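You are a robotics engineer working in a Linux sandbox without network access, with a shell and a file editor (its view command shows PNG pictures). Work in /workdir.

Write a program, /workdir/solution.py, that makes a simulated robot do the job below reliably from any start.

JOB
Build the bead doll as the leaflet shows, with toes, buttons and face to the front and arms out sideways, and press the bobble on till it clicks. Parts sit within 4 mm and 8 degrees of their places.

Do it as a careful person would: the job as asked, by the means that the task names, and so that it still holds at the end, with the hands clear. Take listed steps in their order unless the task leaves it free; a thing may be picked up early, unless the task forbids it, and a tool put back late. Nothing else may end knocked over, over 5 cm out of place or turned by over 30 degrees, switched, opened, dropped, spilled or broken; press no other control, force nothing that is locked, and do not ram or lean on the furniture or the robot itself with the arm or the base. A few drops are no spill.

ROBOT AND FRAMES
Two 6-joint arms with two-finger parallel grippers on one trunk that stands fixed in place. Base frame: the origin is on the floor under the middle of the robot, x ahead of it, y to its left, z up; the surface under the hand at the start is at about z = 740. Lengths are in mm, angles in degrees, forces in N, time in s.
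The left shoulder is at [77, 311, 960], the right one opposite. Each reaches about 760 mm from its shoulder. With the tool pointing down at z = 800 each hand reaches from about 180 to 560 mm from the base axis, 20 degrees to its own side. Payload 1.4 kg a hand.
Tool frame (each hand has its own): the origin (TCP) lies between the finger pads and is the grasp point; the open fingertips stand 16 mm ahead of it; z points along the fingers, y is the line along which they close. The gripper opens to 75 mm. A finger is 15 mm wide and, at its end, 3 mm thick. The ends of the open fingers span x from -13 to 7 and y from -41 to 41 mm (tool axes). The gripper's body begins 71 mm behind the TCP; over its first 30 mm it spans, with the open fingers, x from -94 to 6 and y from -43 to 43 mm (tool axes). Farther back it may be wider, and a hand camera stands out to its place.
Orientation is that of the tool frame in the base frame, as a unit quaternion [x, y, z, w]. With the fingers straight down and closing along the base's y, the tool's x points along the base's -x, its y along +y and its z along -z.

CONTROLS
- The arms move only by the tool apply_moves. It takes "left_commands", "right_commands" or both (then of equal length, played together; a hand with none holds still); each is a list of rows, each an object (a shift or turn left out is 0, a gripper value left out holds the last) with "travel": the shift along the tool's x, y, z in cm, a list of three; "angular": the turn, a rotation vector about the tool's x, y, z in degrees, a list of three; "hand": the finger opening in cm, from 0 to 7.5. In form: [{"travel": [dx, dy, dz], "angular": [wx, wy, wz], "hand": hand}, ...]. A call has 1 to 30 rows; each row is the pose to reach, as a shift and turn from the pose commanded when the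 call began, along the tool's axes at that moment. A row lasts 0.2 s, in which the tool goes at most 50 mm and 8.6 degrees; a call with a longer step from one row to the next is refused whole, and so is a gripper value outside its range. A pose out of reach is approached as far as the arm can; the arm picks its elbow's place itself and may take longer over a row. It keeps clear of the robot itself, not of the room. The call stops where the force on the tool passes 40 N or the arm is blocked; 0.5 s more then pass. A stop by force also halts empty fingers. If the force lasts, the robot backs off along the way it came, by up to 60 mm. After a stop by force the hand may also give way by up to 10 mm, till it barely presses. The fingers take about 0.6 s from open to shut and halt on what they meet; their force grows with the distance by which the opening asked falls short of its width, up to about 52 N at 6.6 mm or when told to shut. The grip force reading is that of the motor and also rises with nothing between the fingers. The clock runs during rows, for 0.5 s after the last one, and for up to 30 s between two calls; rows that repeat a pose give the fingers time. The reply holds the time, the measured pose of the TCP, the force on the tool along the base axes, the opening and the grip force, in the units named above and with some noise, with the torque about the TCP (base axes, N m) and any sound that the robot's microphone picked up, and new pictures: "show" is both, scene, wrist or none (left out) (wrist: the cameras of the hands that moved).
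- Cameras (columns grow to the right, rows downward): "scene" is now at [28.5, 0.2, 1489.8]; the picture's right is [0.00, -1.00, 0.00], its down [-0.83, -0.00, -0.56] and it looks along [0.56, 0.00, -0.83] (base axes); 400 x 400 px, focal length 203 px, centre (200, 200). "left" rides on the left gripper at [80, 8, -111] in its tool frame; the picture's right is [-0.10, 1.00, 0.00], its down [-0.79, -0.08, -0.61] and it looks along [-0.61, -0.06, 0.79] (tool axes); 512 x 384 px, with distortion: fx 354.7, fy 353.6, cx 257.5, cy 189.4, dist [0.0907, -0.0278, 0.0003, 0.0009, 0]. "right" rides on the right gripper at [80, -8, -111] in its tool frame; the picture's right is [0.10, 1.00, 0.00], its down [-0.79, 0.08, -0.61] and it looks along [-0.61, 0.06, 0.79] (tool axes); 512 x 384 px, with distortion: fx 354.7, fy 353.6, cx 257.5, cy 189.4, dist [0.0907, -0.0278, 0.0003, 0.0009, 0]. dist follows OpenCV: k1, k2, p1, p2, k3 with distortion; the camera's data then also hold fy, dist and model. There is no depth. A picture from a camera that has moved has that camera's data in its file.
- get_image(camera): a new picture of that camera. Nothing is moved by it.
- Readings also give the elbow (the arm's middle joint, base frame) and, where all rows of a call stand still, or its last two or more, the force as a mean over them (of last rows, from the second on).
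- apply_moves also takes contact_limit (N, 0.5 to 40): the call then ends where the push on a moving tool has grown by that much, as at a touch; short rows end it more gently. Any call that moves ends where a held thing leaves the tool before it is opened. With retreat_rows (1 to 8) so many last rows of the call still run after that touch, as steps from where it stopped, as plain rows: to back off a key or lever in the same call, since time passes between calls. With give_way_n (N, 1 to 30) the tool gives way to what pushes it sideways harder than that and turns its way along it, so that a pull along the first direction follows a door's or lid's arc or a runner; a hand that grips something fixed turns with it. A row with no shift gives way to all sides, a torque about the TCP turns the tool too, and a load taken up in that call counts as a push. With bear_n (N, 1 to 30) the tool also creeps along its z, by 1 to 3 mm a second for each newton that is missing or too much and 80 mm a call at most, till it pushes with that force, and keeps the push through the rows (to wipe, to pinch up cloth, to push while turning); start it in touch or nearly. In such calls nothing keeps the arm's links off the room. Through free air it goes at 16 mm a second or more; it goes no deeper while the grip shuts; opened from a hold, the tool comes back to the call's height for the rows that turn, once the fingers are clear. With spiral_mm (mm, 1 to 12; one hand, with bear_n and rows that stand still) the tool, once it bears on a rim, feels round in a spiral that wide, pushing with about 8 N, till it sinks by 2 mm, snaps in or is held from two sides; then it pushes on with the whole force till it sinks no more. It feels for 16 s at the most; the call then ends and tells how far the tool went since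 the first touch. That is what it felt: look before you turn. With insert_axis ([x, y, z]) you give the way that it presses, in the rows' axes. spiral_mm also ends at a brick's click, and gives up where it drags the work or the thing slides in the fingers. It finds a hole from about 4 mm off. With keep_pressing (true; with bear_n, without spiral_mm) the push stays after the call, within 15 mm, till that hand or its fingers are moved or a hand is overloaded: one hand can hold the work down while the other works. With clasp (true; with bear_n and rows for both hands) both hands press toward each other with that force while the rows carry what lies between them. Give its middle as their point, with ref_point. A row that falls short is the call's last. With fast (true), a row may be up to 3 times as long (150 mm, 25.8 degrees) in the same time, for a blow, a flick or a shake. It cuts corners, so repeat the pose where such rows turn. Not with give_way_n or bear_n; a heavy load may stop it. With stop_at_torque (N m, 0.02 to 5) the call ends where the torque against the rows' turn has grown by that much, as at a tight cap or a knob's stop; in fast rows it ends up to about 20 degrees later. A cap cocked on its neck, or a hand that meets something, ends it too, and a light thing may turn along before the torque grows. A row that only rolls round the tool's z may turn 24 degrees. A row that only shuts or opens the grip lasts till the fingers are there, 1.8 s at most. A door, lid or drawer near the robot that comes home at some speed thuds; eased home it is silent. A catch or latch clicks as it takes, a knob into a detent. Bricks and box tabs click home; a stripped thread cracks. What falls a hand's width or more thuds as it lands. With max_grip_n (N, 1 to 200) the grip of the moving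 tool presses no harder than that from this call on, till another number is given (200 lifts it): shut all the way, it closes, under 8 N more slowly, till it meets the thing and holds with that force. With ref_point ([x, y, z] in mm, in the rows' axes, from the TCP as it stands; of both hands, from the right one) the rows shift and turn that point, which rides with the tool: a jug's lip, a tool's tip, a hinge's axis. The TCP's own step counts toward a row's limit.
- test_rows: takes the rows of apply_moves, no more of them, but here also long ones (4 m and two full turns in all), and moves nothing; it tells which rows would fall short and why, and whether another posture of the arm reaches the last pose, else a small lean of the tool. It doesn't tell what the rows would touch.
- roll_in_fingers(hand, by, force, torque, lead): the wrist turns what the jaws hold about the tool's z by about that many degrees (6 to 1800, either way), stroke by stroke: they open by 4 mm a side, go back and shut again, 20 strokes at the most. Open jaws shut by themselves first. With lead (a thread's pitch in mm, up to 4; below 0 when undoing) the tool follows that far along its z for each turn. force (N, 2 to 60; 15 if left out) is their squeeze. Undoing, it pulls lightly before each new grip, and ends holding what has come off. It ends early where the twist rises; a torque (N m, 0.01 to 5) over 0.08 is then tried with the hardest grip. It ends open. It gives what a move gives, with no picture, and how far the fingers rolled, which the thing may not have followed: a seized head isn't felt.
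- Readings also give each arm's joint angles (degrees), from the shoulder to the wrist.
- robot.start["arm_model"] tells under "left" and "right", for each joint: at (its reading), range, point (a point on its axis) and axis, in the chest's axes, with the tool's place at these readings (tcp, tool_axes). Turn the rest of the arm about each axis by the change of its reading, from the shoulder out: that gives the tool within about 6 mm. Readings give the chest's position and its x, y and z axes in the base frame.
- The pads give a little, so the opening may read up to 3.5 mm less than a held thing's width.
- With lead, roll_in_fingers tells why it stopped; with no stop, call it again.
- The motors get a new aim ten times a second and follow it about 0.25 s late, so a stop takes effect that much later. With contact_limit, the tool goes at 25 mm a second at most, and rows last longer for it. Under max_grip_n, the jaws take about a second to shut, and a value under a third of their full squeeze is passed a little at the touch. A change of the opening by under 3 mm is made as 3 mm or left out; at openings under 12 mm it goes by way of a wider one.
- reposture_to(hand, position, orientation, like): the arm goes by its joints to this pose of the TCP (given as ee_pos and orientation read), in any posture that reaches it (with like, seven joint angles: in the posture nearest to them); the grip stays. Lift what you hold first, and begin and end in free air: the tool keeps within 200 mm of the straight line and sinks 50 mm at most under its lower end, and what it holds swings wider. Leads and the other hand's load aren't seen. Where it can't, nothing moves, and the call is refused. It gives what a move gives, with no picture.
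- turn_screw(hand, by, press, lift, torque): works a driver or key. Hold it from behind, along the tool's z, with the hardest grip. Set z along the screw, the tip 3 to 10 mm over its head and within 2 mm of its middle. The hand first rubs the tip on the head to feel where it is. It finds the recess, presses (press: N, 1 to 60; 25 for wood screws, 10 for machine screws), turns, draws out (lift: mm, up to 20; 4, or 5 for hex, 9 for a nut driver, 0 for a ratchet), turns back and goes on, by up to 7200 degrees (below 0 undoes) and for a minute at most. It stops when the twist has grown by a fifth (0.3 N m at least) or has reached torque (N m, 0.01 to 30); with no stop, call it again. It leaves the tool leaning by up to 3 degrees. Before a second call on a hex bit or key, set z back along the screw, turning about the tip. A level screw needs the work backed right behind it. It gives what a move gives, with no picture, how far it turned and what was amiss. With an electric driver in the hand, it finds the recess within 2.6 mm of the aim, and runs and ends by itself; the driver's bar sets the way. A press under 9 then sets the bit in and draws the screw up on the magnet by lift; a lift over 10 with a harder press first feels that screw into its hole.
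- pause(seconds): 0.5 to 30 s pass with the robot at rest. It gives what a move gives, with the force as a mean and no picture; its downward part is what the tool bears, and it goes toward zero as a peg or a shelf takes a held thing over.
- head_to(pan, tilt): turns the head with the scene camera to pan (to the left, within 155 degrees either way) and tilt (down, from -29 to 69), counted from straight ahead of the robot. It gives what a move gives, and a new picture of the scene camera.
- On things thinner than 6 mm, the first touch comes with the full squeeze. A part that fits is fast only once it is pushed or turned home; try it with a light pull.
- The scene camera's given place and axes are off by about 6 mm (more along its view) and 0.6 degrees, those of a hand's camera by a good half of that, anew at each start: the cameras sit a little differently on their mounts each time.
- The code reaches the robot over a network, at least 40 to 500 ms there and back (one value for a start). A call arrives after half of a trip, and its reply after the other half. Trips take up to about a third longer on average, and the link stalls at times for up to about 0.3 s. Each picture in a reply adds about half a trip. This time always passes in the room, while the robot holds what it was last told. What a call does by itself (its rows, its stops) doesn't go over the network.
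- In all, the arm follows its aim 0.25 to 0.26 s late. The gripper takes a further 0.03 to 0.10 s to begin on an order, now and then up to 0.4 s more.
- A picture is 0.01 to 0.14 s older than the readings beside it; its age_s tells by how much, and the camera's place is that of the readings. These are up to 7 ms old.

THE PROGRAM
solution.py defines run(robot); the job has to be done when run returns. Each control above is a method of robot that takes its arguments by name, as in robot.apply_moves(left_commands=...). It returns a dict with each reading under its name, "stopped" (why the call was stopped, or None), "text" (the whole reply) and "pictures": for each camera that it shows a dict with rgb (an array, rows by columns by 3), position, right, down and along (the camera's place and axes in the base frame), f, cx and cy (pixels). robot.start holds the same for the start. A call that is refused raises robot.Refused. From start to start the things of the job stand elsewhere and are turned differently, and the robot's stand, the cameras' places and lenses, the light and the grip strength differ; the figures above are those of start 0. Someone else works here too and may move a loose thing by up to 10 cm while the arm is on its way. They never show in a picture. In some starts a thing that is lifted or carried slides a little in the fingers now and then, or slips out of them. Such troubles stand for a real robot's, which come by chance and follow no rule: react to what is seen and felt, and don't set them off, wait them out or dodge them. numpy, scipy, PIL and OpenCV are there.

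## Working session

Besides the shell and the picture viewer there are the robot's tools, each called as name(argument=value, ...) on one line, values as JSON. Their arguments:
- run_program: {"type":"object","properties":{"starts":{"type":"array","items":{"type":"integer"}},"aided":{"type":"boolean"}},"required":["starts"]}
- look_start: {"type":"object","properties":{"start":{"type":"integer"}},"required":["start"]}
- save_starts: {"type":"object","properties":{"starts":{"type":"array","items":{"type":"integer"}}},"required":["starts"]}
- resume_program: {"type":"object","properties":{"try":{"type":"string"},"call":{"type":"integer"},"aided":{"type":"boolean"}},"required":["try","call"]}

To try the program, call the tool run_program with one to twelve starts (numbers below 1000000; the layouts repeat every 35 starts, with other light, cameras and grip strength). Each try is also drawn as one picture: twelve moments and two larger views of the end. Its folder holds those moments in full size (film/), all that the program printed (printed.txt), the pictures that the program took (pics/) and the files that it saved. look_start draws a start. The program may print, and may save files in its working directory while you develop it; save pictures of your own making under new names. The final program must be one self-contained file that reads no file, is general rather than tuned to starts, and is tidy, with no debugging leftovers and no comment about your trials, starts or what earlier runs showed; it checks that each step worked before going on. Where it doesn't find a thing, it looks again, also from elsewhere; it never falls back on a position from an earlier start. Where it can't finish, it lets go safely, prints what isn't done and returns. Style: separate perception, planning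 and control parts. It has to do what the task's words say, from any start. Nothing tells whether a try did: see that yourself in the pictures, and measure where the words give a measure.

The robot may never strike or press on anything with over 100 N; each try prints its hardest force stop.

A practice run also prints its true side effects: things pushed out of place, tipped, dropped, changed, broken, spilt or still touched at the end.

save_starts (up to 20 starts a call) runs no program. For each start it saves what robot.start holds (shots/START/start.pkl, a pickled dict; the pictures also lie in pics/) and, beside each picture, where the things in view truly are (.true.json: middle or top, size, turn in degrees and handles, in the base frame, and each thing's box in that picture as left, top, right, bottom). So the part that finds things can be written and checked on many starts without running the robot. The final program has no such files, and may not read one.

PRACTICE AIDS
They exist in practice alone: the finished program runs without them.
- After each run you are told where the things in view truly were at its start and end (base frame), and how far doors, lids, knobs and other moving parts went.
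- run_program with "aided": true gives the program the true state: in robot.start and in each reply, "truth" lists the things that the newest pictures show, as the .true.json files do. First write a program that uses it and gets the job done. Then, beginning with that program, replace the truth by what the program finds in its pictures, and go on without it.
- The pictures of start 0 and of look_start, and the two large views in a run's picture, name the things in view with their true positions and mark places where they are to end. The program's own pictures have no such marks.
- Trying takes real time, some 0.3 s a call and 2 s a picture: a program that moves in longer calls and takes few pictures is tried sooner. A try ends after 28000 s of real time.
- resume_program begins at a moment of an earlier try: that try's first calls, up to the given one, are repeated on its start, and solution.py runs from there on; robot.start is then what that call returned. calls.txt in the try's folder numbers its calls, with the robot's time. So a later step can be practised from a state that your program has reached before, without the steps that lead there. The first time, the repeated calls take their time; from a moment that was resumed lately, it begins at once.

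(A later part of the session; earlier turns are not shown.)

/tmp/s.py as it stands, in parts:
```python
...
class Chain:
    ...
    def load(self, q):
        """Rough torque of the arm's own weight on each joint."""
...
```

```bash
cd /workdir; sed -n 120,185p src/job.py; cat w/dev.py
```

```text
    def fetch(self, body, grasp):
        """Close a hand on a part, where it stands or where the other hand holds it."""
        hands, side, arm = self.hands, grasp.side, self.arms[grasp.side]

        def target(distance=0.0):
            hands.sync()
            return shifted(self.world.pose_of(body) @ grasp.grip, out * distance)

        def recheck(last_chance=False):
            seen.append(body in hands.look(side).fits)
            if last_chance and not (any(seen) or body.mounted or body.holder or body.misses):
                hands.view(apply(body.place, middle_of(body.kind)[None]), opposite(side))
                hands.park(opposite(side))
            step = step_between(planned, target())
            if (body.misses and not body.holder) or np.linalg.norm(step[:3]) > 12 or np.linalg.norm(step[3:]) > 14:
                raise Trouble(f"the {body.kind} is not as it was")

        planned, seen = self.world.pose_of(body) @ grasp.grip, []
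        self.attempt, body.misses = (body, side, planned), 0
        if body.holder:
            out, clear = -planned[:3, 2], Relay.STAND_OFF - HOVER
            arm.set_fingers(min(OPEN, grasp.width + Relay.SLACK))
            hands.go_to(side, target(Relay.STAND_OFF))
        else:
            hands.park(opposite(side))
            out, clear = hands.way_out(side, body, planned, grasp.width)
            if hands.draw_near(side, target(clear + HOVER)):
                recheck()
            arm.set_fingers(hands.widest(side, [target(), target(clear / 2)], grasp.width, [body]))
            hands.go_to(side, target(clear + HOVER))
        self.exits[side] = target(clear + HOVER)
        for distance in (min(clear + 4, 24) if body.holder else clear + 4, 0):
            recheck(last_chance=not distance)
            hands.glide(side, target(distance), PAD, across=1.5)
        hands.settle(side, target(), PAD, 1.0, 1.0, 1.5)
        recheck()
        if any(seen) or body.holder or body.mounted:
            hands.settle(side, target(), PAD, 0.8, 0.8, 1.2)
        else:  # The camera cannot see the part: rather touch the table than ride up on the part.
            hands.settle(side, shifted(target(), -2.0 * (1 + body.empty_grips % 3) * Z), PAD, 0.8, 1.2, 1.2, tries=5)
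        self.note("before closing", body)
        opening = arm.opening
        arm.set_fingers(0, self.GRIP_FORCE)
        hands.sync()
        if not -4.5 < arm.opening - grasp.width < 2.5:
            arm.set_fingers(opening)
            self.world.loosen([body], spread_of(3, 0.5, 2, 8))
            body.examined, body.seen_from, body.empty_grips = False, [], body.empty_grips + 1
            raise Trouble(f"the fingers did not close round the {body.kind}")
        del self.exits[side]
        body.lay = body.lay if body.holder else body.place[:3, :3]
        self.doll.grasped(body, side, apply(grasp.grip, PAD[None])[0], grasp.width)
        self.check_load(body, 0.3)
        self.note("closed", body)

    def lift(self, body):
        """Take a held part up off the table or off its peg, and out from under the robot's stand."""
        hands, side, stop = self.hands, body.holder, self.doll.departure(body)
        body.aloft, above = not stop.peg, shifted(hands.tool(side), Z * stop.rise)
        overhang = STAND.corners[:, 0].max() + 8 - apply(stop.place, skin_points(body.kind))[:, 0].min()
        if stop.peg and stop.peg[0].kind == "rest":
            self.ease_off(body, stop.peg[0])
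        elif not stop.peg and overhang > 0:
            for ahead in (0, overhang):
                hands.glide(side, shifted(above, X * ahead + Z * (9 - stop.rise)), body.place[:3, 3], across=3.0)
            above = shifted(above, X * overhang)
import sys; sys.path.insert(0,'/workdir/w'); sys.path.insert(0,'/workdir/src')
import os,pickle,time,traceback,json,resource
from job import *
import hands as H
from tr import true_pose
from zoom import zoom
np.set_printoptions(precision=1,suppress=True,linewidth=220)
class Proxy:
    def __init__(s,robot): s.robot=robot; s.start=robot.start; s.Refused=robot.Refused; s.n=0; s.truth=robot.start.get('truth'); s.pics=0; s.last=robot.start; s.log=open('log.txt','w',buffering=1); s.calls=open('moves.txt','w',buffering=1); s.rec=open('replies.pkl','wb')
    def __getattr__(s,name):
        def call(**kw):
            s.n+=1
            r=getattr(s.robot,name)(**kw); s.last=r
            pickle.dump((s.n,name,{k:({c:{a:b for a,b in p.items() if a!='rgb'} for c,p in v.items()} if k=='pictures' and v else v) for k,v in r.items()}),s.rec); s.rec.flush()
            if r.get('pictures'): s.pics+=len(r['pictures']); s.truth=r.get('truth') or s.truth
            side='left' if 'left_commands' in kw or kw.get('hand')=='left' else 'right'
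            print(s.n,name,side,len(kw.get(side+'_commands',[])),{k:v for k,v in kw.items() if 'commands' not in k},r.get(side+'_ee_pos'),r.get(side+'_force'),r.get(side+'_width'),r.get(side+'_finger_force'),r.get('stopped'),{k:v for k,v in r.items() if k not in s.start},file=s.calls)
            return r
        return call
R=None
def say(*a): print(f'[{R.n}]',*a,file=R.log)
class P(pickle.Pickler):
    def persistent_id(s,o): return 'robot' if o is R else None
class U(pickle.Unpickler):
    def persistent_load(s,i): return R
def hp(T): return f"h{wrap(bearing(T[:3,1])-90):.0f}p{np.degrees(np.arctan2(-T[2,0],-T[2,2])):.0f}"
def truth_of(kind,near):
    c=[(np.linalg.norm(np.array(t['centre'])-near),i,t) for i,t in enumerate(R.truth or []) if true_pose(t)[0]==kind]
    return min(c)[2] if c else None
class Dev(Builder):
    focus=None
    def note(s,word,body=None,*more):
        if isinstance(body,list):
            for b in body: s.note(word,b,b not in more[0])
            return
        W=s.world; s.hands.sync(); out=''
        if body is not None:
            s.focus=body; T=W.pose_of(body); t=truth_of(body.kind,T[:3,3]); out=f"{body.kind} est {T[:3,3]} y{yaw_of(T):.1f} t{tilt_of(T):.1f}{'' if body.faced else ' unfaced'}"
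            if t:
                TT=true_pose(t)[1]; out+=f" | true {TT[:3,3] if TT is not None else t['centre']} y{t['yaw']:.0f} t{t['tilt']}"
                if s.doll:
                    p=truth_of('plinth',T[:3,3])
                    if p and word in('hover','aligned','lowered','released','checked'): out+=f" | plinth est {s.doll.plinth.place[:2,3]} y{yaw_of(s.doll.plinth.place):.1f} true {p['centre'][:2]} y{p['yaw']:.0f} t{p['tilt']}"
            if body.holder: out+=f" | w{s.arms[body.holder].opening:.1f} inhand {body.place[:3,3]}"
        if word=='plan' and more[0]:
            m=more[0]; g=m.grasp; out+=f" | {g.side} w{g.width} {hp(T@g.grip)}>{hp(m.place@g.grip)} cost {m.cost:.1f} drop {m.drop} to {m.place[:3,3]}"+(f" taker w{m.taker.width} {hp(m.place@m.taker.grip)}" if m.taker else ''); more=()
        if word=='plan' and more and not more[0] and not os.path.exists(f'none_{R.n}.pkl'):
            with open(f'none_{R.n}.pkl','wb') as f: P(f).dump(s)
        if word=='next':
            if more[0]==s.last_kind and not (more[0]=='arm' and not any(b.holder for b in W.bodies)): return
            if R.n!=s.saved_at:
                s.saved_at=R.n; s.last_kind=more[0]
                with open(f'state_{R.n}_{more[0]}.pkl','wb') as f: P(f).dump(s)
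            say('=====',more[0],f'cpu {time.process_time():.0f} wall {time.time()-T0:.0f} pics {R.pics} mem {resource.getrusage(0).ru_maxrss//1024}')
            if more[0]==CFG.get('stop','never'): raise SystemExit
            return
        say(word,out,*more)
    last_kind=''; saved_at=-1
B=None
old=H.Hands.look
def look(s,side,*a,**k):
    S=old(s,side,*a,**k); b=B.focus
    if b is not None and b.place is not None:
        z=zoom(S,apply(s.world.pose_of(b),middle_of(b.kind)[None])[0],55,330)
        if z is not None:
            cv2.putText(z,f"{R.n} {side[0]} {b.kind} "+(f"{S.fits[b].quality:.2f}" if b in S.fits else 'X'),(3,14),0,.5,(255,255,0)); os.makedirs('z',exist_ok=True); cv2.imwrite(f'z/{R.n:04d}.png',z[...,::-1])
    say('   look',side,' '.join(f"{o.kind[:4]}{S.fits[o].quality:.2f}".replace('0.','.') for o in S.fits),'MISS '+' '.join(o.kind for o in s.world.bodies if o.misses) if any(o.misses for o in s.world.bodies) else '')
    return S
H.Hands.look=look
def run(robot,cfg):
    global R,B,CFG,T0
    R=Proxy(robot); CFG=cfg; T0=time.time()
    try:
        if cfg.get('state'):
            B=U(open(cfg['state'],'rb')).load(); R.n=int(cfg['state'].split('state_')[1].split('_')[0])
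        else:
            say('cpus',os.cpu_count(),len(os.sched_getaffinity(0))); B=Dev(R); B.survey()
        if cfg.get('do'): cfg['do'](B)
        else:
            B.build(); B.finish(); say('UNDONE',B.doll.undone()); print('undone',B.doll.undone())
    except SystemExit: pass
    except Exception: say(traceback.format_exc()); print(traceback.format_exc()[-300:])
    say(f'END cpu {time.process_time():.0f} wall {time.time()-T0:.0f} pics {R.pics}')
import control
oldt=control.Arm.twitch
TW=open('twitch.txt','w',buffering=1) if 'runs' in os.getcwd() else None
def twitch(s,change,*a,**k):
    q=s.q.copy(); d=s.drag+s.boost+s.LOAD_DRAG*np.abs(s.chain.load(q)); r=oldt(s,change,*a,**k)
    if TW: print(R.n,SIDES.index(s.side),*np.r_[q,change,s.q-q,d.ravel()].round(3),file=TW)
    return r
control.Arm.twitch=twitch
```

```bash
cd /workdir; ls runs/035_start119 | head -30; cat runs/035_start119/printed.txt | cut -c1-220 | tail -50; sed -n 215,275p runs/035_start119/moves.txt | cut -c1-220
```

```text
calls.txt
film
film.png
log.txt
moves.txt
none_302.pkl
pics
printed.txt
replies.pkl
solution.py
state_145_stocking.pkl
state_34_shoe.pkl
twitch.txt
z
Giving up: no way was found to move the stocking.
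undone ['stocking', 'skirt', 'flounce', 'sash', 'bodice', 'arm', 'ruff', 'head', 'wig', 'hat', 'bobble']
215 apply_moves right 8 {} [498.5, 14.3, 846.2] [0.1, 0.6, 0.0] 35.7 0.0 None {"right joints allow a turn about the tool's z of": [130.0, -100.0]}
216 apply_moves right 3 {} [498.8, 14.0, 846.1] [-1.6, 0.1, 0.0] 67.8 0.0 None {'left_mean force': [-0.25, -0.6, -0.51], 'right_mean force': [-0.29, 0.0, -0.24], "right joints allow a turn about the tool's z of": [130.0,
217 apply_moves right 1 {'show': 'wrist'} [498.9, 14.0, 846.2] [-0.8, -1.5, 0.0] 67.8 0.1 None {'left_mean force': [-0.4, -0.34, -0.41], 'right_mean force': [-1.09, -0.36, -0.13], "right joints allow a turn about the too
218 apply_moves right 25 {} [231.8, -470.6, 1029.7] [-0.6, -0.4, 0.3] 67.8 0.1 None {"right joints allow a turn about the tool's z of": [150.0, -100.0]}
219 apply_moves right 3 {} [231.8, -470.7, 1029.7] [0.2, 0.9, -0.2] 74.8 0.1 None {'left_mean force': [-0.23, -0.59, -0.66], 'right_mean force': [0.51, -0.08, 0.16], "right joints allow a turn about the tool's z of": [15
220 apply_moves left 21 {} [726.5, 205.5, 881.3] [-2.4, 1.0, -0.1] 74.8 0.1 None {"left joints allow a turn about the tool's z of": [130.0, -110.0]}
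221 apply_moves left 1 {'show': 'wrist'} [726.5, 205.7, 881.5] [-0.8, 0.5, -0.6] 74.8 0.1 None {'left_mean force': [-0.9, 0.43, -0.27], 'right_mean force': [0.62, -0.22, 0.21], "left joints allow a turn about the tool's 
222 apply_moves left 3 {} [727.5, 206.2, 882.3] [-2.2, 0.9, -0.5] 35.7 0.0 None {'left_mean force': [-1.24, 0.09, -0.34], 'right_mean force': [0.56, -0.08, 0.11], "left joints allow a turn about the tool's z of": [130.0,
223 apply_moves left 5 {} [750.5, 204.8, 803.9] [-0.2, -0.3, 0.2] 35.7 0.1 None {"left joints allow a turn about the tool's z of": [130.0, -110.0]}
224 apply_moves left 1 {'show': 'wrist'} [750.6, 204.8, 803.9] [-0.4, 0.0, -0.6] 35.7 0.0 None {'left_mean force': [-1.25, 0.03, 0.31], 'right_mean force': [0.47, 0.01, -0.06], "left joints allow a turn about the tool's 
225 apply_moves left 6 {} [749.4, 205.3, 785.2] [-1.3, 0.4, -0.2] 35.7 0.1 None {"left joints allow a turn about the tool's z of": [130.0, -110.0]}
226 apply_moves left 6 {} [751.4, 206.4, 793.2] [-1.8, 0.2, 0.3] 35.7 0.1 None {"left joints allow a turn about the tool's z of": [130.0, -110.0]}
227 apply_moves left 6 {} [750.3, 207.3, 779.7] [0.3, -0.1, -1.5] 35.7 0.1 None {"left joints allow a turn about the tool's z of": [120.0, -110.0]}
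228 apply_moves left 4 {} [754.6, 206.4, 783.5] [0.4, 0.2, -0.3] 35.7 0.0 None {"left joints allow a turn about the tool's z of": [130.0, -110.0]}
229 apply_moves left 1 {'show': 'wrist'} [754.6, 206.4, 783.5] [0.2, -0.4, -0.7] 35.7 0.0 None {'left_mean force': [-0.6, -0.33, 0.0], 'right_mean force': [0.53, -0.13, -0.15], "left joints allow a turn about the tool's 
230 apply_moves left 5 {} [753.8, 206.0, 773.8] [0.3, 0.7, -0.3] 35.7 0.1 None {"left joints allow a turn about the tool's z of": [130.0, -110.0]}
231 apply_moves left 4 {} [754.8, 206.8, 767.3] [-1.9, 0.5, -0.1] 35.7 0.1 None {"left joints allow a turn about the tool's z of": [120.0, -110.0]}
232 apply_moves left 3 {} [756.9, 206.6, 773.2] [2.2, -0.3, -0.2] 35.7 0.0 None {"left joints allow a turn about the tool's z of": [130.0, -110.0]}
233 apply_moves left 4 {} [750.7, 206.3, 761.6] [-1.5, 0.7, -0.5] 35.7 0.1 None {"left joints allow a turn about the tool's z of": [130.0, -110.0]}
234 apply_moves left 6 {} [754.2, 205.6, 768.1] [2.8, -0.6, -0.4] 35.7 0.0 None {"left joints allow a turn about the tool's z of": [130.0, -110.0]}
235 apply_moves left 3 {} [752.5, 206.7, 762.7] [-1.2, 0.7, 0.2] 35.7 0.1 None {"left joints allow a turn about the tool's z of": [130.0, -110.0]}
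236 apply_moves left 5 {} [755.5, 206.2, 766.8] [1.3, -0.1, -1.6] 35.7 0.0 None {"left joints allow a turn about the tool's z of": [130.0, -110.0]}
237 apply_moves left 4 {} [747.3, 206.9, 759.5] [0.7, 0.3, 0.2] 35.7 0.1 None {"left joints allow a turn about the tool's z of": [10.0, -110.0]}
238 apply_moves left 7 {} [741.0, 208.1, 746.4] [-2.1, 0.4, 3.0] 35.7 0.0 None {"left joints allow a turn about the tool's z of": [130.0, -110.0]}
239 apply_moves left 12 {} [741.6, 209.1, 747.7] [-2.8, -0.8, 0.1] 35.7 0.1 None {"left joints allow a turn about the tool's z of": [130.0, -110.0]}
240 apply_moves left 11 {} [749.5, 207.3, 753.6] [-1.8, -0.4, -0.4] 35.7 0.0 None {"left joints allow a turn about the tool's z of": [60.0, -110.0]}
241 apply_moves left 8 {} [751.7, 206.1, 768.2] [-2.3, 0.6, 1.7] 35.7 0.1 None {"left joints allow a turn about the tool's z of": [20.0, -110.0]}
242 apply_moves left 4 {} [747.1, 208.2, 757.7] [0.7, -0.1, 0.5] 35.7 0.1 None {"left joints allow a turn about the tool's z of": [130.0, -110.0]}
243 apply_moves left 7 {} [746.0, 208.6, 753.6] [1.0, 0.7, -0.5] 35.7 0.1 None {"left joints allow a turn about the tool's z of": [130.0, -110.0]}
244 apply_moves left 1 {'show': 'wrist'} [746.8, 208.7, 755.2] [1.9, -0.2, 0.2] 35.7 0.1 None {'left_mean force': [1.17, -0.29, -0.25], 'right_mean force': [0.32, 0.15, -0.15], "left joints allow a turn about the tool's 
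245 apply_moves left 8 {} [745.9, 207.3, 754.0] [-1.0, 0.5, 0.4] 35.7 0.1 None {"left joints allow a turn about the tool's z of": [10.0, -110.0]}
246 apply_moves left 8 {} [739.9, 208.3, 741.3] [-2.4, -0.1, 1.1] 35.7 0.0 None {"left joints allow a turn about the tool's z of": [60.0, -110.0]}
247 apply_moves left 13 {} [741.4, 207.9, 745.5] [-1.5, 0.7, 4.9] 35.7 0.2 None {"left joints allow a turn about the tool's z of": [130.0, -110.0]}
248 apply_moves left 12 {} [741.3, 207.5, 745.0] [-2.9, 0.1, 2.6] 35.7 0.1 None {"left joints allow a turn about the tool's z of": [60.0, -110.0]}
249 apply_moves left 12 {} [745.1, 207.1, 753.4] [1.4, -0.6, 2.9] 35.7 0.0 None {"left joints allow a turn about the tool's z of": [130.0, -110.0]}
250 apply_moves left 9 {} [745.5, 207.7, 754.2] [2.2, -0.3, 1.1] 35.7 0.1 None {"left joints allow a turn about the tool's z of": [130.0, -110.0]}
251 apply_moves left 8 {} [752.7, 204.9, 763.4] [2.1, 0.4, 0.9] 35.7 0.0 None {"left joints allow a turn about the tool's z of": [130.0, -110.0]}
252 apply_moves left 5 {} [749.5, 207.1, 757.7] [0.2, 0.8, -0.4] 35.7 0.0 None {"left joints allow a turn about the tool's z of": [130.0, -110.0]}
253 apply_moves left 7 {} [751.0, 207.0, 759.7] [2.7, -0.7, -0.9] 35.7 0.1 None {"left joints allow a turn about the tool's z of": [130.0, -110.0]}
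254 apply_moves left 6 {} [746.5, 206.8, 754.9] [2.2, -1.1, -0.5] 35.7 0.2 None {"left joints allow a turn about the tool's z of": [20.0, -110.0]}
255 apply_moves left 8 {} [743.8, 207.5, 750.4] [-0.3, 0.8, -0.6] 35.7 0.1 None {"left joints allow a turn about the tool's z of": [60.0, -110.0]}
256 apply_moves left 10 {} [747.4, 207.1, 759.0] [0.3, -0.9, 1.9] 35.7 0.2 None {"left joints allow a turn about the tool's z of": [130.0, -110.0]}
257 apply_moves left 3 {'max_grip_n': 30.0} [744.5, 207.5, 751.8] [0.4, -0.3, -0.4] 0.0 38.6 None {'left_mean force': [-0.46, 0.14, 0.03], 'right_mean force': [0.11, 0.06, -0.01], "left joints allow a turn about the tool
258 apply_moves left 3 {} [741.5, 208.3, 745.6] [-1.1, -0.1, 0.2] 36.0 0.1 None {'left_mean force': [-0.3, 0.32, -0.04], 'right_mean force': [-0.08, -0.16, 0.17], "left joints allow a turn about the tool's z of": [130.0,
259 apply_moves left 7 {} [685.6, 239.5, 799.9] [-0.2, -0.3, 0.0] 36.0 0.2 None {"left joints allow a turn about the tool's z of": [100.0, -130.0]}
260 apply_moves left 3 {} [687.5, 239.4, 802.4] [-1.5, -0.6, -0.5] 75.0 0.0 None {'left_mean force': [-1.69, -0.26, -0.87], 'right_mean force': [0.18, -0.15, 0.18], "left joints allow a turn about the tool's z of": [100.
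261 apply_moves left 1 {'show': 'wrist'} [687.6, 239.4, 802.6] [-1.3, -0.2, -1.3] 75.0 0.1 None {'left_mean force': [-2.02, 0.23, -0.7], 'right_mean force': [0.57, -0.03, 0.18], "left joints allow a turn about the tool's
262 apply_moves left 5 {} [685.7, 218.4, 815.6] [2.9, -1.0, 0.9] 75.0 0.0 None {"left joints allow a turn about the tool's z of": [110.0, -120.0]}
263 apply_moves left 1 {'show': 'wrist'} [685.8, 218.8, 815.7] [1.5, 0.5, -0.7] 75.0 0.0 None {'left_mean force': [1.64, 0.04, 0.06], 'right_mean force': [0.37, -0.06, 0.11], "left joints allow a turn about the tool's z 
264 apply_moves left 5 {} [732.7, 213.0, 874.5] [1.7, -0.3, 0.1] 75.0 0.0 None {"left joints allow a turn about the tool's z of": [120.0, -110.0]}
265 apply_moves left 1 {'show': 'wrist'} [733.9, 212.7, 875.4] [1.0, 0.4, 0.0] 75.0 0.0 None {'left_mean force': [1.56, -0.01, -0.24], 'right_mean force': [0.03, 0.05, 0.2], "left joints allow a turn about the tool's z o
266 apply_moves left 3 {} [734.1, 213.2, 875.7] [0.5, -0.2, -0.6] 24.1 0.0 None {'left_mean force': [0.5, -0.02, -0.53], 'right_mean force': [0.17, 0.03, 0.19], "left joints allow a turn about the tool's z of": [120.0, -
267 apply_moves left 5 {} [758.9, 210.3, 815.2] [2.2, -0.2, 0.4] 24.1 0.0 None {"left joints allow a turn about the tool's z of": [120.0, -110.0]}
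268 apply_moves left 1 {'show': 'wrist'} [756.0, 210.9, 809.3] [1.5, 0.0, 0.5] 24.1 0.0 None {'left_mean force': [1.77, 0.01, 0.18], 'right_mean force': [0.22, 0.0, 0.03], "left joints allow a turn about the tool's z of"
269 apply_moves left 5 {} [756.8, 210.3, 800.9] [1.3, -1.1, -0.3] 24.1 0.1 None {"left joints allow a turn about the tool's z of": [120.0, -110.0]}
270 apply_moves left 6 {} [757.9, 210.7, 802.0] [-0.3, -0.6, -0.2] 24.1 0.1 None {"left joints allow a turn about the tool's z of": [120.0, -110.0]}
271 apply_moves left 6 {} [759.1, 211.1, 803.4] [0.4, 0.3, 0.0] 24.1 0.1 None {"left joints allow a turn about the tool's z of": [120.0, -110.0]}
272 apply_moves left 7 {} [757.1, 211.6, 794.2] [1.1, -0.3, -0.6] 24.1 0.0 None {"left joints allow a turn about the tool's z of": [120.0, -110.0]}
273 apply_moves left 6 {} [758.6, 211.8, 795.4] [1.3, 0.1, 0.4] 24.1 0.0 None {"left joints allow a turn about the tool's z of": [120.0, -110.0]}
274 apply_moves left 7 {} [757.6, 212.0, 786.9] [0.8, -0.2, 0.3] 24.1 0.1 None {"left joints allow a turn about the tool's z of": [120.0, -110.0]}
275 apply_moves left 4 {} [757.2, 212.0, 782.7] [2.1, -0.9, -1.1] 24.1 0.0 None {"left joints allow a turn about the tool's z of": [120.0, -110.0]}
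```

```bash
cd /workdir; cat src/world.py
```

```text
from vision import *
# ---- begin
# ======================================================================================
# Perception, part 2: one Kalman filter for the errors of both arms and the poses of all parts
# ======================================================================================
def spread_of(across, upward, tilt, yaw):
    return np.diag([across, across, upward, tilt, tilt, yaw]) ** 2.0


def own_step(place):
    """The step of a pose along its own axes, for a shift of the room and a turn of it about the origin."""
    back = place[:3, :3].T
    return np.block([[back, -np.radians(back @ skew(place[:3, 3]))], [np.zeros((3, 3)), back]])


class Body:
    """A part. Its pose is in the room's frame, or in the tool's frame while a hand holds it."""

    pegged = False  # DEV

    def __init__(self, kind, slot):
        self.kind, self.slot = kind, slot
        self.place = self.holder = None
        self.mounted = self.fallen = self.aloft = self.pegged = False
        self.width, self.lay, self.troubles = 0.0, np.eye(3), []
        self.corrections = self.empty_grips = 0
        self.forget()

    def forget(self):
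        self.faced, self.examined, self.sought = self.kind not in MARKED, False, False
        self.votes, self.flipped_votes = np.zeros((2, len(YAWS)))
        self.seen_from, self.misses, self.seat, self.urgency = [], 0, None, 0.0

    @property
    def solids(self):
        return SHAPES[self.kind] if self.faced else plain(self.kind)

    @property
    def loose(self):
        return not (self.mounted or self.holder)

    @property
    def lost(self):
        return self.loose and self.misses > 0

    @property
    def front(self):
        """The likeliest turn from the part's frame to its front."""
        if self.faced:
            return 0.0
        return YAWS[np.where((YAWS % 180 == 0) | (self.kind != "bodice"), self.votes, -np.inf).argmax()]

    @property
    def confirmed(self):
        """Seen from places far enough apart to rule out a look-alike at another height."""
        return not self.misses and len(self.seen_from) > 1 and np.ptp(self.seen_from, axis=0).max() > 40


class Calibration:
    """Where the tool and the camera of one arm truly are, given its joint readings."""

    BASE, OFFSET, SCALE, SAG, MOUNT, LOCAL = (slice(6 * k, 6 * k + 6) for k in range(6))
    SPREAD = np.array([6, 6, 6, 0.5, 0.8, 0.5, 0.6, 0.8, 0.8, 3.2, 2.4, 2.6, *[0.007] * 6,
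                       0, 0.06, 0.1, 0.3, 0.5, 0.5, 2, 2, 4.5, 0.3, 0.3, 0.3, 0.07, 0.07, 0.1, 0.15, 0.15, 0.15])
    USUAL = np.array([20.0, 40.0, 70.0, 50.0, 90.0, 0.0])

    def __init__(self, start, side, first):
        self.chain = Chain(start, side)
        data = start["pictures"][side]
        axes = rotation(rotation_vector(np.c_[data["right"], data["down"], data["along"]]))
        self.nominal_mount = inverse(self.chain.tool) @ pose(data["position"], axes)
        self.values = np.zeros(len(self.SPREAD))
        self.values[4] = -1.0
        self.slot = slice(first, first + len(self.SPREAD))
        self.q, self.opening = self.chain.home, start[side + "_width"]

    @classmethod
    def covariance(cls):
        """An offset of the wrist's pitch turns the hand about the fingertips more than it shifts them."""
        factor = np.diag(cls.SPREAD)
        factor[0, 9] = 4.0 * cls.SPREAD[9]
        return factor @ factor.T

    def bend(self, q):
        v = self.values
        return v[self.OFFSET] + v[self.SCALE] * (q - self.USUAL) + v[self.SAG] * self.chain.load(q) + v[self.LOCAL]

    def base(self):
        pivot = pose(self.chain.base)
        return nudged(pivot, self.values[self.BASE]) @ inverse(pivot)

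    def mount(self):
        return nudged(self.nominal_mount, self.values[self.MOUNT])

    def tool(self, q=None):
        q = self.q if q is None else q
        return self.base() @ self.chain.pose(q + self.bend(q))

    def camera(self):
        return self.tool() @ self.mount()

    def posture(self, tools):
        """The joint readings at which the tool truly has these poses, and their room to the joints' limits."""
        q, room = self.chain.solve(inverse(self.base()) @ tools)
        near = np.minimum(room, self.chain.room(q) + 10) > 0
        q[near] -= self.bend(q[near] - self.bend(q[near]))
        return q, np.minimum(room, self.chain.room(q))

    def twists(self, camera):
        """How the tool, or the camera, moves in the room with each value: shift at the origin, and turn."""
        def about(points, axes):
            return np.hstack([np.radians(np.cross(points, axes)), axes]).T

        def free(frame):
            axes = frame[:3, :3].T
            return np.hstack([np.hstack([axes, np.zeros((3, 3))]).T, about(frame[:3, 3], axes)])

        base = self.base()
        _, points, axes = self.chain.forward(self.q + self.bend(self.q))
        joints = about(apply(base, points), axes @ base[:3, :3].T)
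        return np.hstack([free(base @ pose(self.chain.base)), joints, joints * (self.q - self.USUAL),
                          joints * self.chain.load(self.q), free(self.camera()) * camera, joints])


class World:
    FLOOR = np.diag([0.1, 0.1, 0.1, 0.4, 0.4, 0.4]) ** 2

    def __init__(self, start):
        size = len(Calibration.SPREAD)
        self.arms = {side: Calibration(start, side, k * size) for k, side in enumerate(SIDES)}
        self.covariance = np.kron(np.eye(2), Calibration.covariance())
        self.bodies = []

    def of_kind(self, kind):
        return [body for body in self.bodies if body.kind == kind]

    def held_by(self, side):
        return next((body for body in self.bodies if body.holder == side), None)

    def pose_of(self, body):
        return body.place if body.holder is None else self.arms[body.holder].tool() @ body.place

    def add(self, kind, place, spread):
        size = len(self.covariance)
        self.covariance = np.pad(self.covariance, (0, 6))
        self.bodies.append(Body(kind, slice(size, size + 6)))
        self.put(self.bodies[-1], place, spread)
        return self.bodies[-1]

    def put(self, body, place, spread, holder=None):
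        """Forget what was known of a part's pose. The spread is along the room's axes."""
        body.place, body.holder = place, holder
        self.covariance[body.slot] = self.covariance[:, body.slot] = 0
        self.loosen([body], spread)

    def remove(self, body):
        self.bodies.remove(body)
        keep = np.delete(np.arange(len(self.covariance)), body.slot)
        self.covariance = self.covariance[np.ix_(keep, keep)]
        for number, other in enumerate(self.bodies[::-1]):
            other.slot = slice(len(keep) - 6 * number - 6, len(keep) - 6 * number)

    def loosen(self, bodies, spread, frame=None):
        """Some parts may have moved as one, about the first one's origin or along the axes of a frame."""
        frame = pose(self.pose_of(bodies[0])[:3, 3]) if frame is None else frame
        slope = np.zeros((len(self.covariance), 6))
        for body in bodies:
            slope[body.slot] = own_step(inverse(frame) @ self.pose_of(body))
        self.covariance += slope @ spread @ slope.T

    def transfer(self, body, holder):
        """A hand takes a part, or lets it go, without moving it."""
        arm, place = self.arms[holder or body.holder], self.pose_of(body)
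        change = np.eye(len(self.covariance))
        change[body.slot, arm.slot] = (-1 if holder else 1) * own_step(place) @ arm.twists(False)
        self.covariance = change @ self.covariance @ change.T
        body.place, body.holder = inverse(arm.tool()) @ place if holder else place, holder

    def constrain(self, misfit, bodies, tolerances):
        """Take in that a function of these parts' poses is zero, within the tolerances."""
        now, slope = misfit(*[body.place for body in bodies]), np.zeros((len(tolerances), len(self.covariance)))
        for body in bodies:
            for column, step in enumerate(np.eye(6) * 0.01, body.slot.start):
                places = [nudged(other.place, step) if other is body else other.place for other in bodies]
                slope[:, column] = (misfit(*places) - now) / 0.01
        gain = np.linalg.solve(slope @ self.covariance @ slope.T + np.diag(tolerances) ** 2, slope @ self.covariance).T
        self.correct(-gain @ now)
        self.covariance -= gain @ (slope @ self.covariance)

    def correct(self, change):
        for arm in self.arms.values():
            arm.values += change[arm.slot]
        for body in self.bodies:
            body.place = nudged(body.place, change[body.slot])

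    def reframe(self, body, relative):
        """Move a part by a pose in its own frame, and keep what is known of its errors."""
        change = np.eye(len(self.covariance))
        change[body.slot, body.slot] = own_step(relative)
        body.place, self.covariance = body.place @ relative, change @ self.covariance @ change.T

    def spin(self, body, angle, doubt):
        """Turn a part's frame about its axis, to where its front has been found."""
        self.reframe(body, upright((0, 0, 0), angle))
        last = body.slot.stop - 1
        self.covariance[last] = self.covariance[:, last] = 0
        self.covariance[last, last] = doubt ** 2

    def move_arm(self, side, q, opening):
        """The arm is at a new posture: the part of its error that no model explains has changed a little."""
        arm = self.arms[side]
        kept = np.exp(-(np.linalg.norm(q - arm.q) / 35) ** 1.3)
        local = np.arange(len(self.covariance))[arm.slot][arm.LOCAL]
        arm.values[arm.LOCAL] *= kept
        self.covariance[local] *= kept
        self.covariance[:, local] *= kept
        self.covariance[local, local] += (1 - kept ** 2) * arm.SPREAD[arm.LOCAL] ** 2
        arm.q, arm.opening = q, opening

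    def slope(self, side, place, holder=None, slot=None):
        """How a pose seen by a camera changes with the state, as a step along its own axes."""
        to_own = own_step(place)
        slope = np.zeros((6, len(self.covariance)))
        slope[:, self.arms[side].slot] -= to_own @ self.arms[side].twists(True)
        if holder is not None:
            slope[:, self.arms[holder].slot] += to_own @ self.arms[holder].twists(False)
        if slot is not None:
            slope[:, slot] += np.eye(6)
        return slope

    def expect(self, side, body):
        """A part's pose in a camera's frame, and its slope. A body of None stands for that hand's fingers."""
        if body is None:
            place, slope = self.arms[side].tool(), self.slope(side, self.arms[side].tool(), side)
        else:
            place, slope = self.pose_of(body), self.slope(side, self.pose_of(body), body.holder, body.slot)
        return inverse(self.arms[side].camera()) @ place, slope

    def spread_seen(self, side, body):
        place, slope = self.expect(side, body)
        return place, slope @ self.covariance @ slope.T + self.FLOOR

    def surprise(self, side, body, fit):
        """Squared Mahalanobis distance between a fit and what was expected."""
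        place, spread = self.spread_seen(side, body)
        step = step_between(place, fit.place)
        return step @ np.linalg.solve(np.eye(6) + fit.information @ spread, fit.information @ step)

    def absorb(self, side, body, fit):
        """Update the state with a fit, relinearising once."""
        soften = np.linalg.inv(np.eye(6) + fit.information @ self.FLOOR)
        information, pull = soften @ fit.information, soften @ fit.pull
        done = np.zeros(len(self.covariance))
        for _ in range(2):
            place, slope = self.expect(side, body)
            shared = self.covariance @ slope.T
            gain = shared @ np.linalg.inv(information @ slope @ shared + np.eye(6))
            change = gain @ (pull + information @ (step_between(place, fit.linearised) + slope @ done)) - done
            done += change
            self.correct(change)
        self.covariance -= gain @ (information @ slope @ self.covariance)
        self.covariance = (self.covariance + self.covariance.T) / 2
```

```bash
cd /workdir; cat runs/035_start119/log.txt | cut -c1-250 | tail -32; python - <<'E'
import pickle,numpy as np
np.set_printoptions(precision=2,suppress=True,linewidth=220)
f=open('runs/035_start119/replies.pkl','rb')
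while True:
    try: n,name,r=pickle.load(f)
    except EOFError: break
    if 219<=n<=260 or 266<=n<=302: print(n,r['left_joint angles'],r['left_ee_pos'],r['left_elbow'],'OUT' if 'reach' in r['text'] else '')
E
```

```text
[261]    look left skir.53 stoc.82 
[263]    look left skir.48 stoc.85 
[263] plan stocking est [759.7 213.2 740.2] y0.5 t0.3 | true [758. 211. 740.] y145 t0 | left w18 h-9p58>h-62p58 cost 15.3 drop 0.0 to [504.5  46.3 771. ]
[265]    look left  
[268]    look left stoc.84 
[276]    look left stoc.82 
[283]    look left stoc.75 
[295] before closing stocking est [761.6 212.5 739.7] y-1.6 t0.2 | true [758. 211. 740.] y145 t0
[297] trouble  the fingers did not close round the stocking
[297] trouble  a pose is out of the left arm's reach
[300]    look left skir.47 stoc.79 
[302]    look left skir.54 stoc.84 
[302] plan stocking est [761.2 208.9 740. ] y-1.2 t0.4 | true [760. 207. 740.] y152 t0 None
[302] trouble  no way was found to move the stocking
[302] plan stocking est [761.2 208.9 740. ] y-1.2 t0.4 | true [760. 207. 740.] y152 t0 None
[302] trouble  no way was found to move the stocking
[302] plan stocking est [761.2 208.9 740. ] y-1.2 t0.4 | true [760. 207. 740.] y152 t0 None
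[302] trouble  no way was found to move the stocking
[302] plan stocking est [761.2 208.9 740. ] y-1.2 t0.4 | true [760. 207. 740.] y152 t0 None
[302] trouble  no way was found to move the stocking
[302] plan stocking est [761.2 208.9 740. ] y-1.2 t0.4 | true [760. 207. 740.] y152 t0 None
[302] trouble  no way was found to move the stocking
[302] plan stocking est [761.2 208.9 740. ] y-1.2 t0.4 | true [760. 207. 740.] y152 t0 None
[302] trouble  no way was found to move the stocking
[302] plan stocking est [761.2 208.9 740. ] y-1.2 t0.4 | true [760. 207. 740.] y152 t0 None
[302] trouble  no way was found to move the stocking
[302] plan stocking est [761.2 208.9 740. ] y-1.2 t0.4 | true [760. 207. 740.] y152 t0 None
[302] trouble  no way was found to move the stocking
[302] plan stocking est [761.2 208.9 740. ] y-1.2 t0.4 | true [760. 207. 740.] y152 t0 None
[302] trouble  no way was found to move the stocking
[303] UNDONE ['stocking', 'skirt', 'flounce', 'sash', 'bodice', 'arm', 'ruff', 'head', 'wig', 'hat', 'bobble']
[303] END cpu 119 wall 895 pics 65
219 [-43.9, -5.8, 0.0, 97.4, 78.3, 86.0, -23.6] [230.4, 472.5, 1031.3] [54.9, 295.1, 1223.0] 
220 [9.7, 63.7, 0.0, 43.7, 19.7, 99.1, 9.0] [726.5, 205.5, 881.3] [313.0, 257.0, 1077.0] 
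221 [9.7, 63.7, 0.0, 43.7, 19.7, 99.1, 9.0] [726.5, 205.7, 881.5] [313.0, 257.0, 1077.0] 
222 [9.6, 63.8, 0.0, 43.5, 19.7, 99.0, 9.0] [727.5, 206.2, 882.3] [313.0, 257.0, 1077.0] 
223 [9.3, 78.4, 0.0, 32.9, 14.6, 98.7, 8.9] [750.5, 204.8, 803.9] [334.9, 255.1, 1013.1] 
224 [9.4, 78.4, 0.0, 32.9, 14.7, 98.7, 8.9] [750.6, 204.8, 803.9] [334.9, 255.1, 1013.1] 
225 [9.5, 81.1, 0.0, 31.3, 14.5, 99.3, 9.0] [749.4, 205.3, 785.2] [337.1, 253.9, 1001.1] 
226 [9.4, 80.2, 0.0, 31.7, 14.2, 99.5, 8.9] [751.4, 206.4, 793.2] [336.0, 254.0, 1005.0] 
227 [9.3, 81.1, 0.0, 33.0, 12.1, 99.4, 8.7] [750.3, 207.3, 779.7] [337.1, 254.3, 1000.9] 
228 [9.4, 81.3, 0.0, 32.5, 11.1, 99.5, 9.0] [754.6, 206.4, 783.5] [337.0, 254.1, 1000.0] 
229 [9.4, 81.3, 0.0, 32.5, 11.1, 99.5, 9.0] [754.6, 206.4, 783.5] [337.0, 254.1, 1000.0] 
230 [9.4, 82.4, 0.0, 32.2, 10.6, 99.5, 9.0] [753.8, 206.0, 773.8] [338.1, 253.9, 995.2] 
231 [9.4, 84.1, 0.0, 30.2, 11.0, 99.6, 8.9] [754.8, 206.8, 767.3] [339.0, 254.0, 987.0] 
232 [9.3, 84.1, 0.0, 29.0, 11.8, 99.6, 9.1] [756.9, 206.6, 773.2] [339.0, 254.0, 987.0] 
233 [9.4, 85.3, 0.0, 27.8, 13.9, 99.2, 9.0] [750.7, 206.3, 761.6] [338.9, 254.1, 982.0] 
234 [9.4, 86.3, 0.0, 24.8, 15.3, 99.3, 9.0] [754.2, 205.6, 768.1] [340.0, 254.0, 976.9] 
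235 [9.4, 86.0, 0.0, 26.5, 14.2, 99.6, 9.1] [752.5, 206.7, 762.7] [340.1, 254.2, 978.9] 
236 [9.4, 88.4, 0.0, 20.7, 17.4, 99.5, 8.9] [755.5, 206.2, 766.8] [340.2, 253.8, 967.0] 
237 [9.4, 89.3, 0.0, 18.7, 21.2, 99.6, 8.9] [747.3, 206.9, 759.5] [340.0, 253.0, 963.1] 
238 [9.4, 88.0, 0.0, 23.4, 19.2, 99.7, 9.1] [741.0, 208.1, 746.4] [340.0, 253.1, 969.0] 
239 [9.4, 86.8, 0.0, 26.1, 17.4, 99.8, 9.1] [741.6, 209.1, 747.7] [339.9, 254.1, 975.1] 
240 [9.4, 87.8, 0.0, 23.9, 16.2, 99.6, 9.1] [749.5, 207.3, 753.6] [340.0, 253.8, 969.9] 
241 [9.4, 88.6, 0.0, 19.0, 20.1, 99.6, 9.1] [751.7, 206.1, 768.2] [340.0, 253.0, 966.1] 
242 [9.4, 88.0, 0.0, 22.0, 19.1, 100.0, 9.1] [747.1, 208.2, 757.7] [339.9, 252.8, 969.0] 
243 [9.3, 88.5, 0.0, 21.7, 19.2, 99.7, 9.1] [746.0, 208.6, 753.6] [340.0, 253.9, 966.9] 
244 [9.4, 88.5, 0.0, 21.5, 19.2, 99.7, 9.1] [746.8, 208.7, 755.2] [340.0, 253.9, 966.9] 
245 [9.3, 90.1, 0.0, 18.1, 21.5, 99.3, 9.1] [745.9, 207.3, 754.0] [339.9, 254.0, 960.0] 
246 [9.4, 89.8, 0.0, 20.5, 20.9, 99.3, 9.0] [739.9, 208.3, 741.3] [340.0, 254.0, 961.1] 
247 [9.4, 90.4, 0.0, 18.7, 22.0, 99.3, 9.0] [741.4, 207.9, 745.5] [339.9, 254.0, 957.9] 
248 [9.4, 90.1, 0.0, 19.3, 21.5, 99.3, 8.9] [741.3, 207.5, 745.0] [339.9, 254.1, 958.9] 
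249 [9.4, 88.5, 0.0, 21.5, 19.7, 99.4, 9.2] [745.1, 207.1, 753.4] [340.0, 254.0, 967.0] 
250 [9.4, 87.5, 0.0, 23.5, 18.3, 99.3, 8.6] [745.5, 207.7, 754.2] [340.1, 253.8, 970.9] 
251 [9.5, 86.7, 0.0, 24.7, 15.4, 99.4, 9.1] [752.7, 204.9, 763.4] [339.9, 252.9, 974.8] 
252 [9.5, 87.1, 0.0, 24.6, 16.1, 100.0, 9.1] [749.5, 207.1, 757.7] [340.0, 253.0, 974.1] 
253 [9.4, 88.0, 0.0, 22.3, 17.4, 99.9, 9.3] [751.0, 207.0, 759.7] [340.0, 252.9, 969.0] 
254 [9.4, 88.6, 0.0, 21.2, 19.5, 99.5, 9.2] [746.5, 206.8, 754.9] [340.0, 253.1, 966.1] 
255 [9.4, 88.1, 0.0, 22.8, 19.0, 99.6, 9.2] [743.8, 207.5, 750.4] [340.0, 254.1, 969.0] 
256 [9.4, 87.0, 0.0, 24.0, 17.7, 99.5, 9.0] [747.4, 207.1, 759.0] [339.9, 254.1, 974.0] 
257 [9.4, 88.5, 0.0, 21.9, 19.4, 99.5, 9.0] [744.5, 207.5, 751.8] [339.9, 254.0, 967.1] 
258 [9.4, 88.6, 0.0, 22.5, 19.6, 99.5, 9.0] [741.5, 208.3, 745.6] [340.1, 254.0, 966.0] 
259 [1.9, 70.0, 0.0, 42.2, 30.4, 72.1, -16.3] [685.6, 239.5, 799.9] [327.8, 291.0, 1050.1] 
260 [2.0, 70.1, 0.0, 41.5, 30.6, 72.1, -16.6] [687.5, 239.4, 802.4] [327.8, 291.0, 1050.1] 
266 [6.8, 65.6, 0.0, 41.7, 19.1, 88.3, 2.2] [734.1, 213.2, 875.7] [319.1, 269.0, 1068.9] 
267 [6.8, 79.1, 0.0, 30.1, 15.0, 88.5, 2.4] [758.9, 210.3, 815.2] [337.0, 267.2, 1009.8] 
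268 [6.8, 79.0, 0.0, 31.0, 14.8, 88.4, 2.4] [756.0, 210.9, 809.3] [337.0, 267.2, 1009.8] 
269 [6.8, 81.2, 0.0, 28.3, 15.7, 88.4, 2.2] [756.8, 210.3, 800.9] [338.8, 267.0, 1001.0] 
270 [6.9, 80.6, 0.0, 29.6, 14.5, 88.7, 2.1] [757.9, 210.7, 802.0] [338.1, 267.0, 1003.2] 
271 [6.8, 80.3, 0.0, 30.2, 13.8, 88.7, 2.1] [759.1, 211.1, 803.4] [338.0, 267.0, 1004.0] 
272 [6.8, 81.4, 0.0, 29.4, 14.2, 88.7, 1.7] [757.1, 211.6, 794.2] [338.9, 267.0, 999.0] 
273 [6.8, 80.8, 0.0, 31.0, 12.5, 88.7, 1.8] [758.6, 211.8, 795.4] [338.9, 267.0, 1002.1] 
274 [6.8, 81.5, 0.0, 31.3, 11.8, 88.7, 1.8] [757.6, 212.0, 786.9] [339.1, 266.9, 999.0] 
275 [6.8, 82.3, 0.0, 30.3, 12.3, 88.7, 1.7] [757.2, 212.0, 782.7] [339.9, 267.0, 994.9] 
276 [6.8, 82.3, 0.0, 30.4, 12.2, 88.7, 1.7] [757.1, 212.0, 782.8] [339.9, 267.1, 995.9] 
277 [6.8, 82.7, 0.0, 30.5, 10.9, 88.7, 1.9] [759.5, 211.6, 781.1] [340.1, 266.8, 994.1] 
278 [6.8, 82.6, 0.0, 30.8, 10.8, 88.7, 1.9] [758.8, 211.5, 780.0] [340.1, 266.8, 994.1] 
279 [6.8, 82.3, 0.0, 31.5, 10.7, 88.7, 1.8] [757.5, 211.3, 779.3] [340.0, 266.1, 996.0] 
280 [6.9, 83.4, 0.0, 31.4, 10.0, 88.8, 2.1] [756.5, 210.9, 769.2] [339.9, 265.9, 991.0] 
281 [6.9, 83.1, 0.0, 31.9, 9.7, 89.3, 2.1] [756.4, 211.8, 769.4] [340.0, 266.0, 992.1] 
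282 [6.9, 83.4, 0.0, 31.3, 10.0, 89.3, 2.1] [756.8, 211.8, 769.4] [340.0, 266.0, 990.1] 
283 [6.9, 83.4, 0.0, 31.3, 10.0, 89.3, 2.1] [756.8, 211.8, 769.4] [340.0, 266.0, 990.1] 
284 [6.9, 83.3, 0.0, 31.8, 9.9, 88.6, 1.4] [755.6, 210.9, 768.0] [340.1, 266.1, 990.9] 
285 [6.9, 83.0, 0.0, 32.2, 9.3, 88.6, 1.4] [756.9, 210.3, 770.5] [340.0, 266.0, 991.9] 
286 [6.9, 83.8, 0.0, 30.5, 10.2, 88.6, 1.2] [758.1, 210.3, 770.5] [340.0, 266.0, 987.8] 
287 [6.8, 84.0, 0.0, 30.0, 10.5, 88.6, 0.9] [758.0, 211.6, 769.8] [341.0, 266.0, 988.1] 
288 [6.8, 83.9, 0.0, 30.2, 10.4, 88.4, 1.0] [757.9, 210.6, 770.0] [341.0, 266.0, 988.1] 
289 [6.9, 84.3, 0.0, 29.4, 11.0, 88.4, 1.2] [757.8, 210.3, 769.6] [341.0, 265.9, 985.9] 
290 [6.9, 85.2, 0.0, 27.6, 11.9, 88.4, 1.0] [759.0, 210.4, 769.7] [341.0, 266.0, 982.0] 
291 [6.4, 86.3, 0.0, 24.8, 13.9, 86.8, 1.3] [759.3, 211.1, 770.9] [341.9, 268.1, 977.1] 
292 [6.4, 89.2, 0.0, 21.0, 17.0, 86.6, 1.1] [753.6, 211.5, 754.8] [342.0, 268.1, 964.1] 
293 [6.3, 89.0, 0.0, 22.1, 19.5, 86.6, 1.1] [742.6, 213.3, 743.2] [342.0, 268.9, 964.8] 
294 [6.4, 88.1, 0.0, 22.5, 18.4, 86.5, 1.1] [747.7, 212.2, 753.5] [342.0, 268.0, 969.1] 
295 [6.4, 89.6, 0.0, 20.5, 18.7, 86.5, 1.0] [748.2, 211.2, 749.2] [342.0, 267.9, 962.1] 
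296 [6.4, 88.1, 0.0, 23.5, 17.2, 86.5, 1.0] [747.4, 211.7, 749.4] [342.1, 267.8, 969.2] 
297 [6.4, 89.6, 0.0, 20.8, 18.7, 86.5, 1.0] [747.6, 211.9, 747.9] [342.0, 267.9, 962.0] 
298 [1.6, 69.8, 0.0, 39.0, 32.9, 71.3, -17.1] [690.2, 241.1, 817.1] [328.1, 291.9, 1050.8] 
299 [1.7, 70.1, 0.0, 38.3, 33.2, 71.3, -17.1] [691.3, 240.2, 818.3] [328.0, 292.0, 1049.9] 
300 [1.7, 70.1, 0.0, 38.3, 33.2, 71.3, -17.1] [691.4, 240.2, 818.4] [328.0, 292.0, 1049.9] 
301 [6.4, 65.2, 0.0, 49.0, 24.6, 84.1, -2.7] [686.9, 214.7, 816.2] [318.0, 270.9, 1070.9] 
302 [6.4, 65.2, 0.0, 49.0, 24.6, 84.1, -2.6] [687.0, 214.7, 816.1] [318.0, 270.9, 1070.9] 
```

```bash
cd /workdir; grep -n "FINGER\|CAMERA_BOX" src/shapes.py | head; grep -n -A12 "^FINGER" src/shapes.py | head -30; grep -n '"stocking"' src/shapes.py; ls shots | tr '\n' ' '; grep -n "stocking" runs/035_start119/log.txt | head -5 | cut -c1-200; cat w/tr.py | head -30
```

```text
210:FINGER = ((15.7, -6.0, 5.8, 0.0, 2.9), (-11.1, -29.5, 5.8, 0.75, 7.2), (-62.0, -76.0, 6.2, 4.15, 27.3))
211:CAMERA_BOX = {"left": (87.0, 8.0, -120.0), "right": (87.0, -8.0, -120.0)}
220:    return [Solid("black", (finger_corners(*FINGER[i:i + 2]) + Y * opening / 2) * [1, sign, 1])
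210:FINGER = ((15.7, -6.0, 5.8, 0.0, 2.9), (-11.1, -29.5, 5.8, 0.75, 7.2), (-62.0, -76.0, 6.2, 4.15, 27.3))
211-CAMERA_BOX = {"left": (87.0, 8.0, -120.0), "right": (87.0, -8.0, -120.0)}
212-
213-
214-def finger_corners(lower, upper):
215-    return np.array([(x, y, section[0]) for section in (lower, upper) for x in section[1:3] for y in section[3:]])
216-
217-
218-@lru_cache(64)
219-def finger_shape(opening):
220-    return [Solid("black", (finger_corners(*FINGER[i:i + 2]) + Y * opening / 2) * [1, sign, 1])
221-            for sign in (-1, 1) for i in (0, 1)]
222-
107:        "stocking": [Solid("white", lathe([(9, 0), (9, 34.4), (8.4, 35)], sides=24)), hole(35), hole(0),
146:    "ruff": Kind(1, ("white",), 0), "stocking": Kind(2, ("white", "black"), 0), "head": Kind(1, ("skin",), 360),
198:    return found[:2] if kind == "stocking" else found
0 1 10 11 12 13 14 15 16 17 18 19 2 20 21 22 23 24 25 26 27 28 29 3 30 31 32 33 34 4 5 6 7 8 9 51:[145] ===== stocking cpu 45 wall 469 pics 40 mem 262
52:[145] plan stocking est [ 441.6 -111.8  740.1] y0.0 t0.0 | true [ 441. -115.  740.] y-107 t0 | right w18 h70p30>h48p30 cost 1.3 drop 0.0 to [498.   17.2 771. ]
57:[161] before closing stocking est [ 441.5 -111.9  740.1] y0.0 t0.1 | true [ 441. -115.  740.] y-107 t0
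59:[163] closed stocking est [ 442.5 -112.1  740.1] y0.2 t0.7 | true [ 442. -115.  740.] y-107 t1 | w17.6 inhand [12.1 -0.1 31.6]
60:[163] plan stocking est [ 442.5 -112.1  740.1] y0.2 t0.7 | true [ 442. -115.  740.] y-107 t1 | w17.6 inhand [12.1 -0.1 31.6] | right w18 h70p30>h48p29 cost 0.8 drop 0.0 to [498.   17.2 771. ]
import sys; sys.path.insert(0,'/workdir/src'); sys.path.insert(0,'/workdir/w')
from world import *
from truth import things
import pickle,time
np.set_printoptions(precision=2,suppress=True,linewidth=200)
KIND={'doll plinth':'plinth','doll shoe':'shoe','striped doll stocking':'stocking','hat bobble':'bobble','arm rest':'rest'}
OFF={'shoe':(0,9.5),'arm':(-8.5,0)}
def true_pose(t):
    k=KIND.get(t['name'],t['name'].replace('doll ',''))
    if k not in SHAPES or 'yaw' not in t: return None,None
    if t.get('tilt',0)>8: return k,None
    T=upright([*t['centre'][:2],t['foot_top_z'][0]],t['yaw'])@pose([*OFF.get(k,(0,0)),0])
    if k=='arm': T[2,3]=t['foot_top_z'][1]-15.6
    return k,T
def load(run):
    d=pickle.load(open(f'/workdir/runs/{run}/log.pkl','rb')); n=int(run.split('start')[1])%35
    if isinstance(d,tuple): st,log=d
    else:
        st=pickle.load(open(f'/workdir/shots/{n}/start.pkl','rb')); log=[]
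        from control import Arm
        class R: start=st
        A={s:Arm(R,s) for s in SIDES}
        for (t0,a),(t1,b) in zip(d,d[1:]):
            if t0=='pause':
                s=list(b['pictures'])[0]; A[s].read(a); log.append((s,A[s].q.copy(),75.,b['pictures'][s],b['truth']))
    L=things(n)
    for l in log:
        for t in (l[4] or []):
            if 'size' in t and not any(a['name']==t['name'] and np.linalg.norm(np.array(a['centre'])-t['centre'])<25 for a in L if 'centre' in a): L.append(t)
    return st,log,L
```

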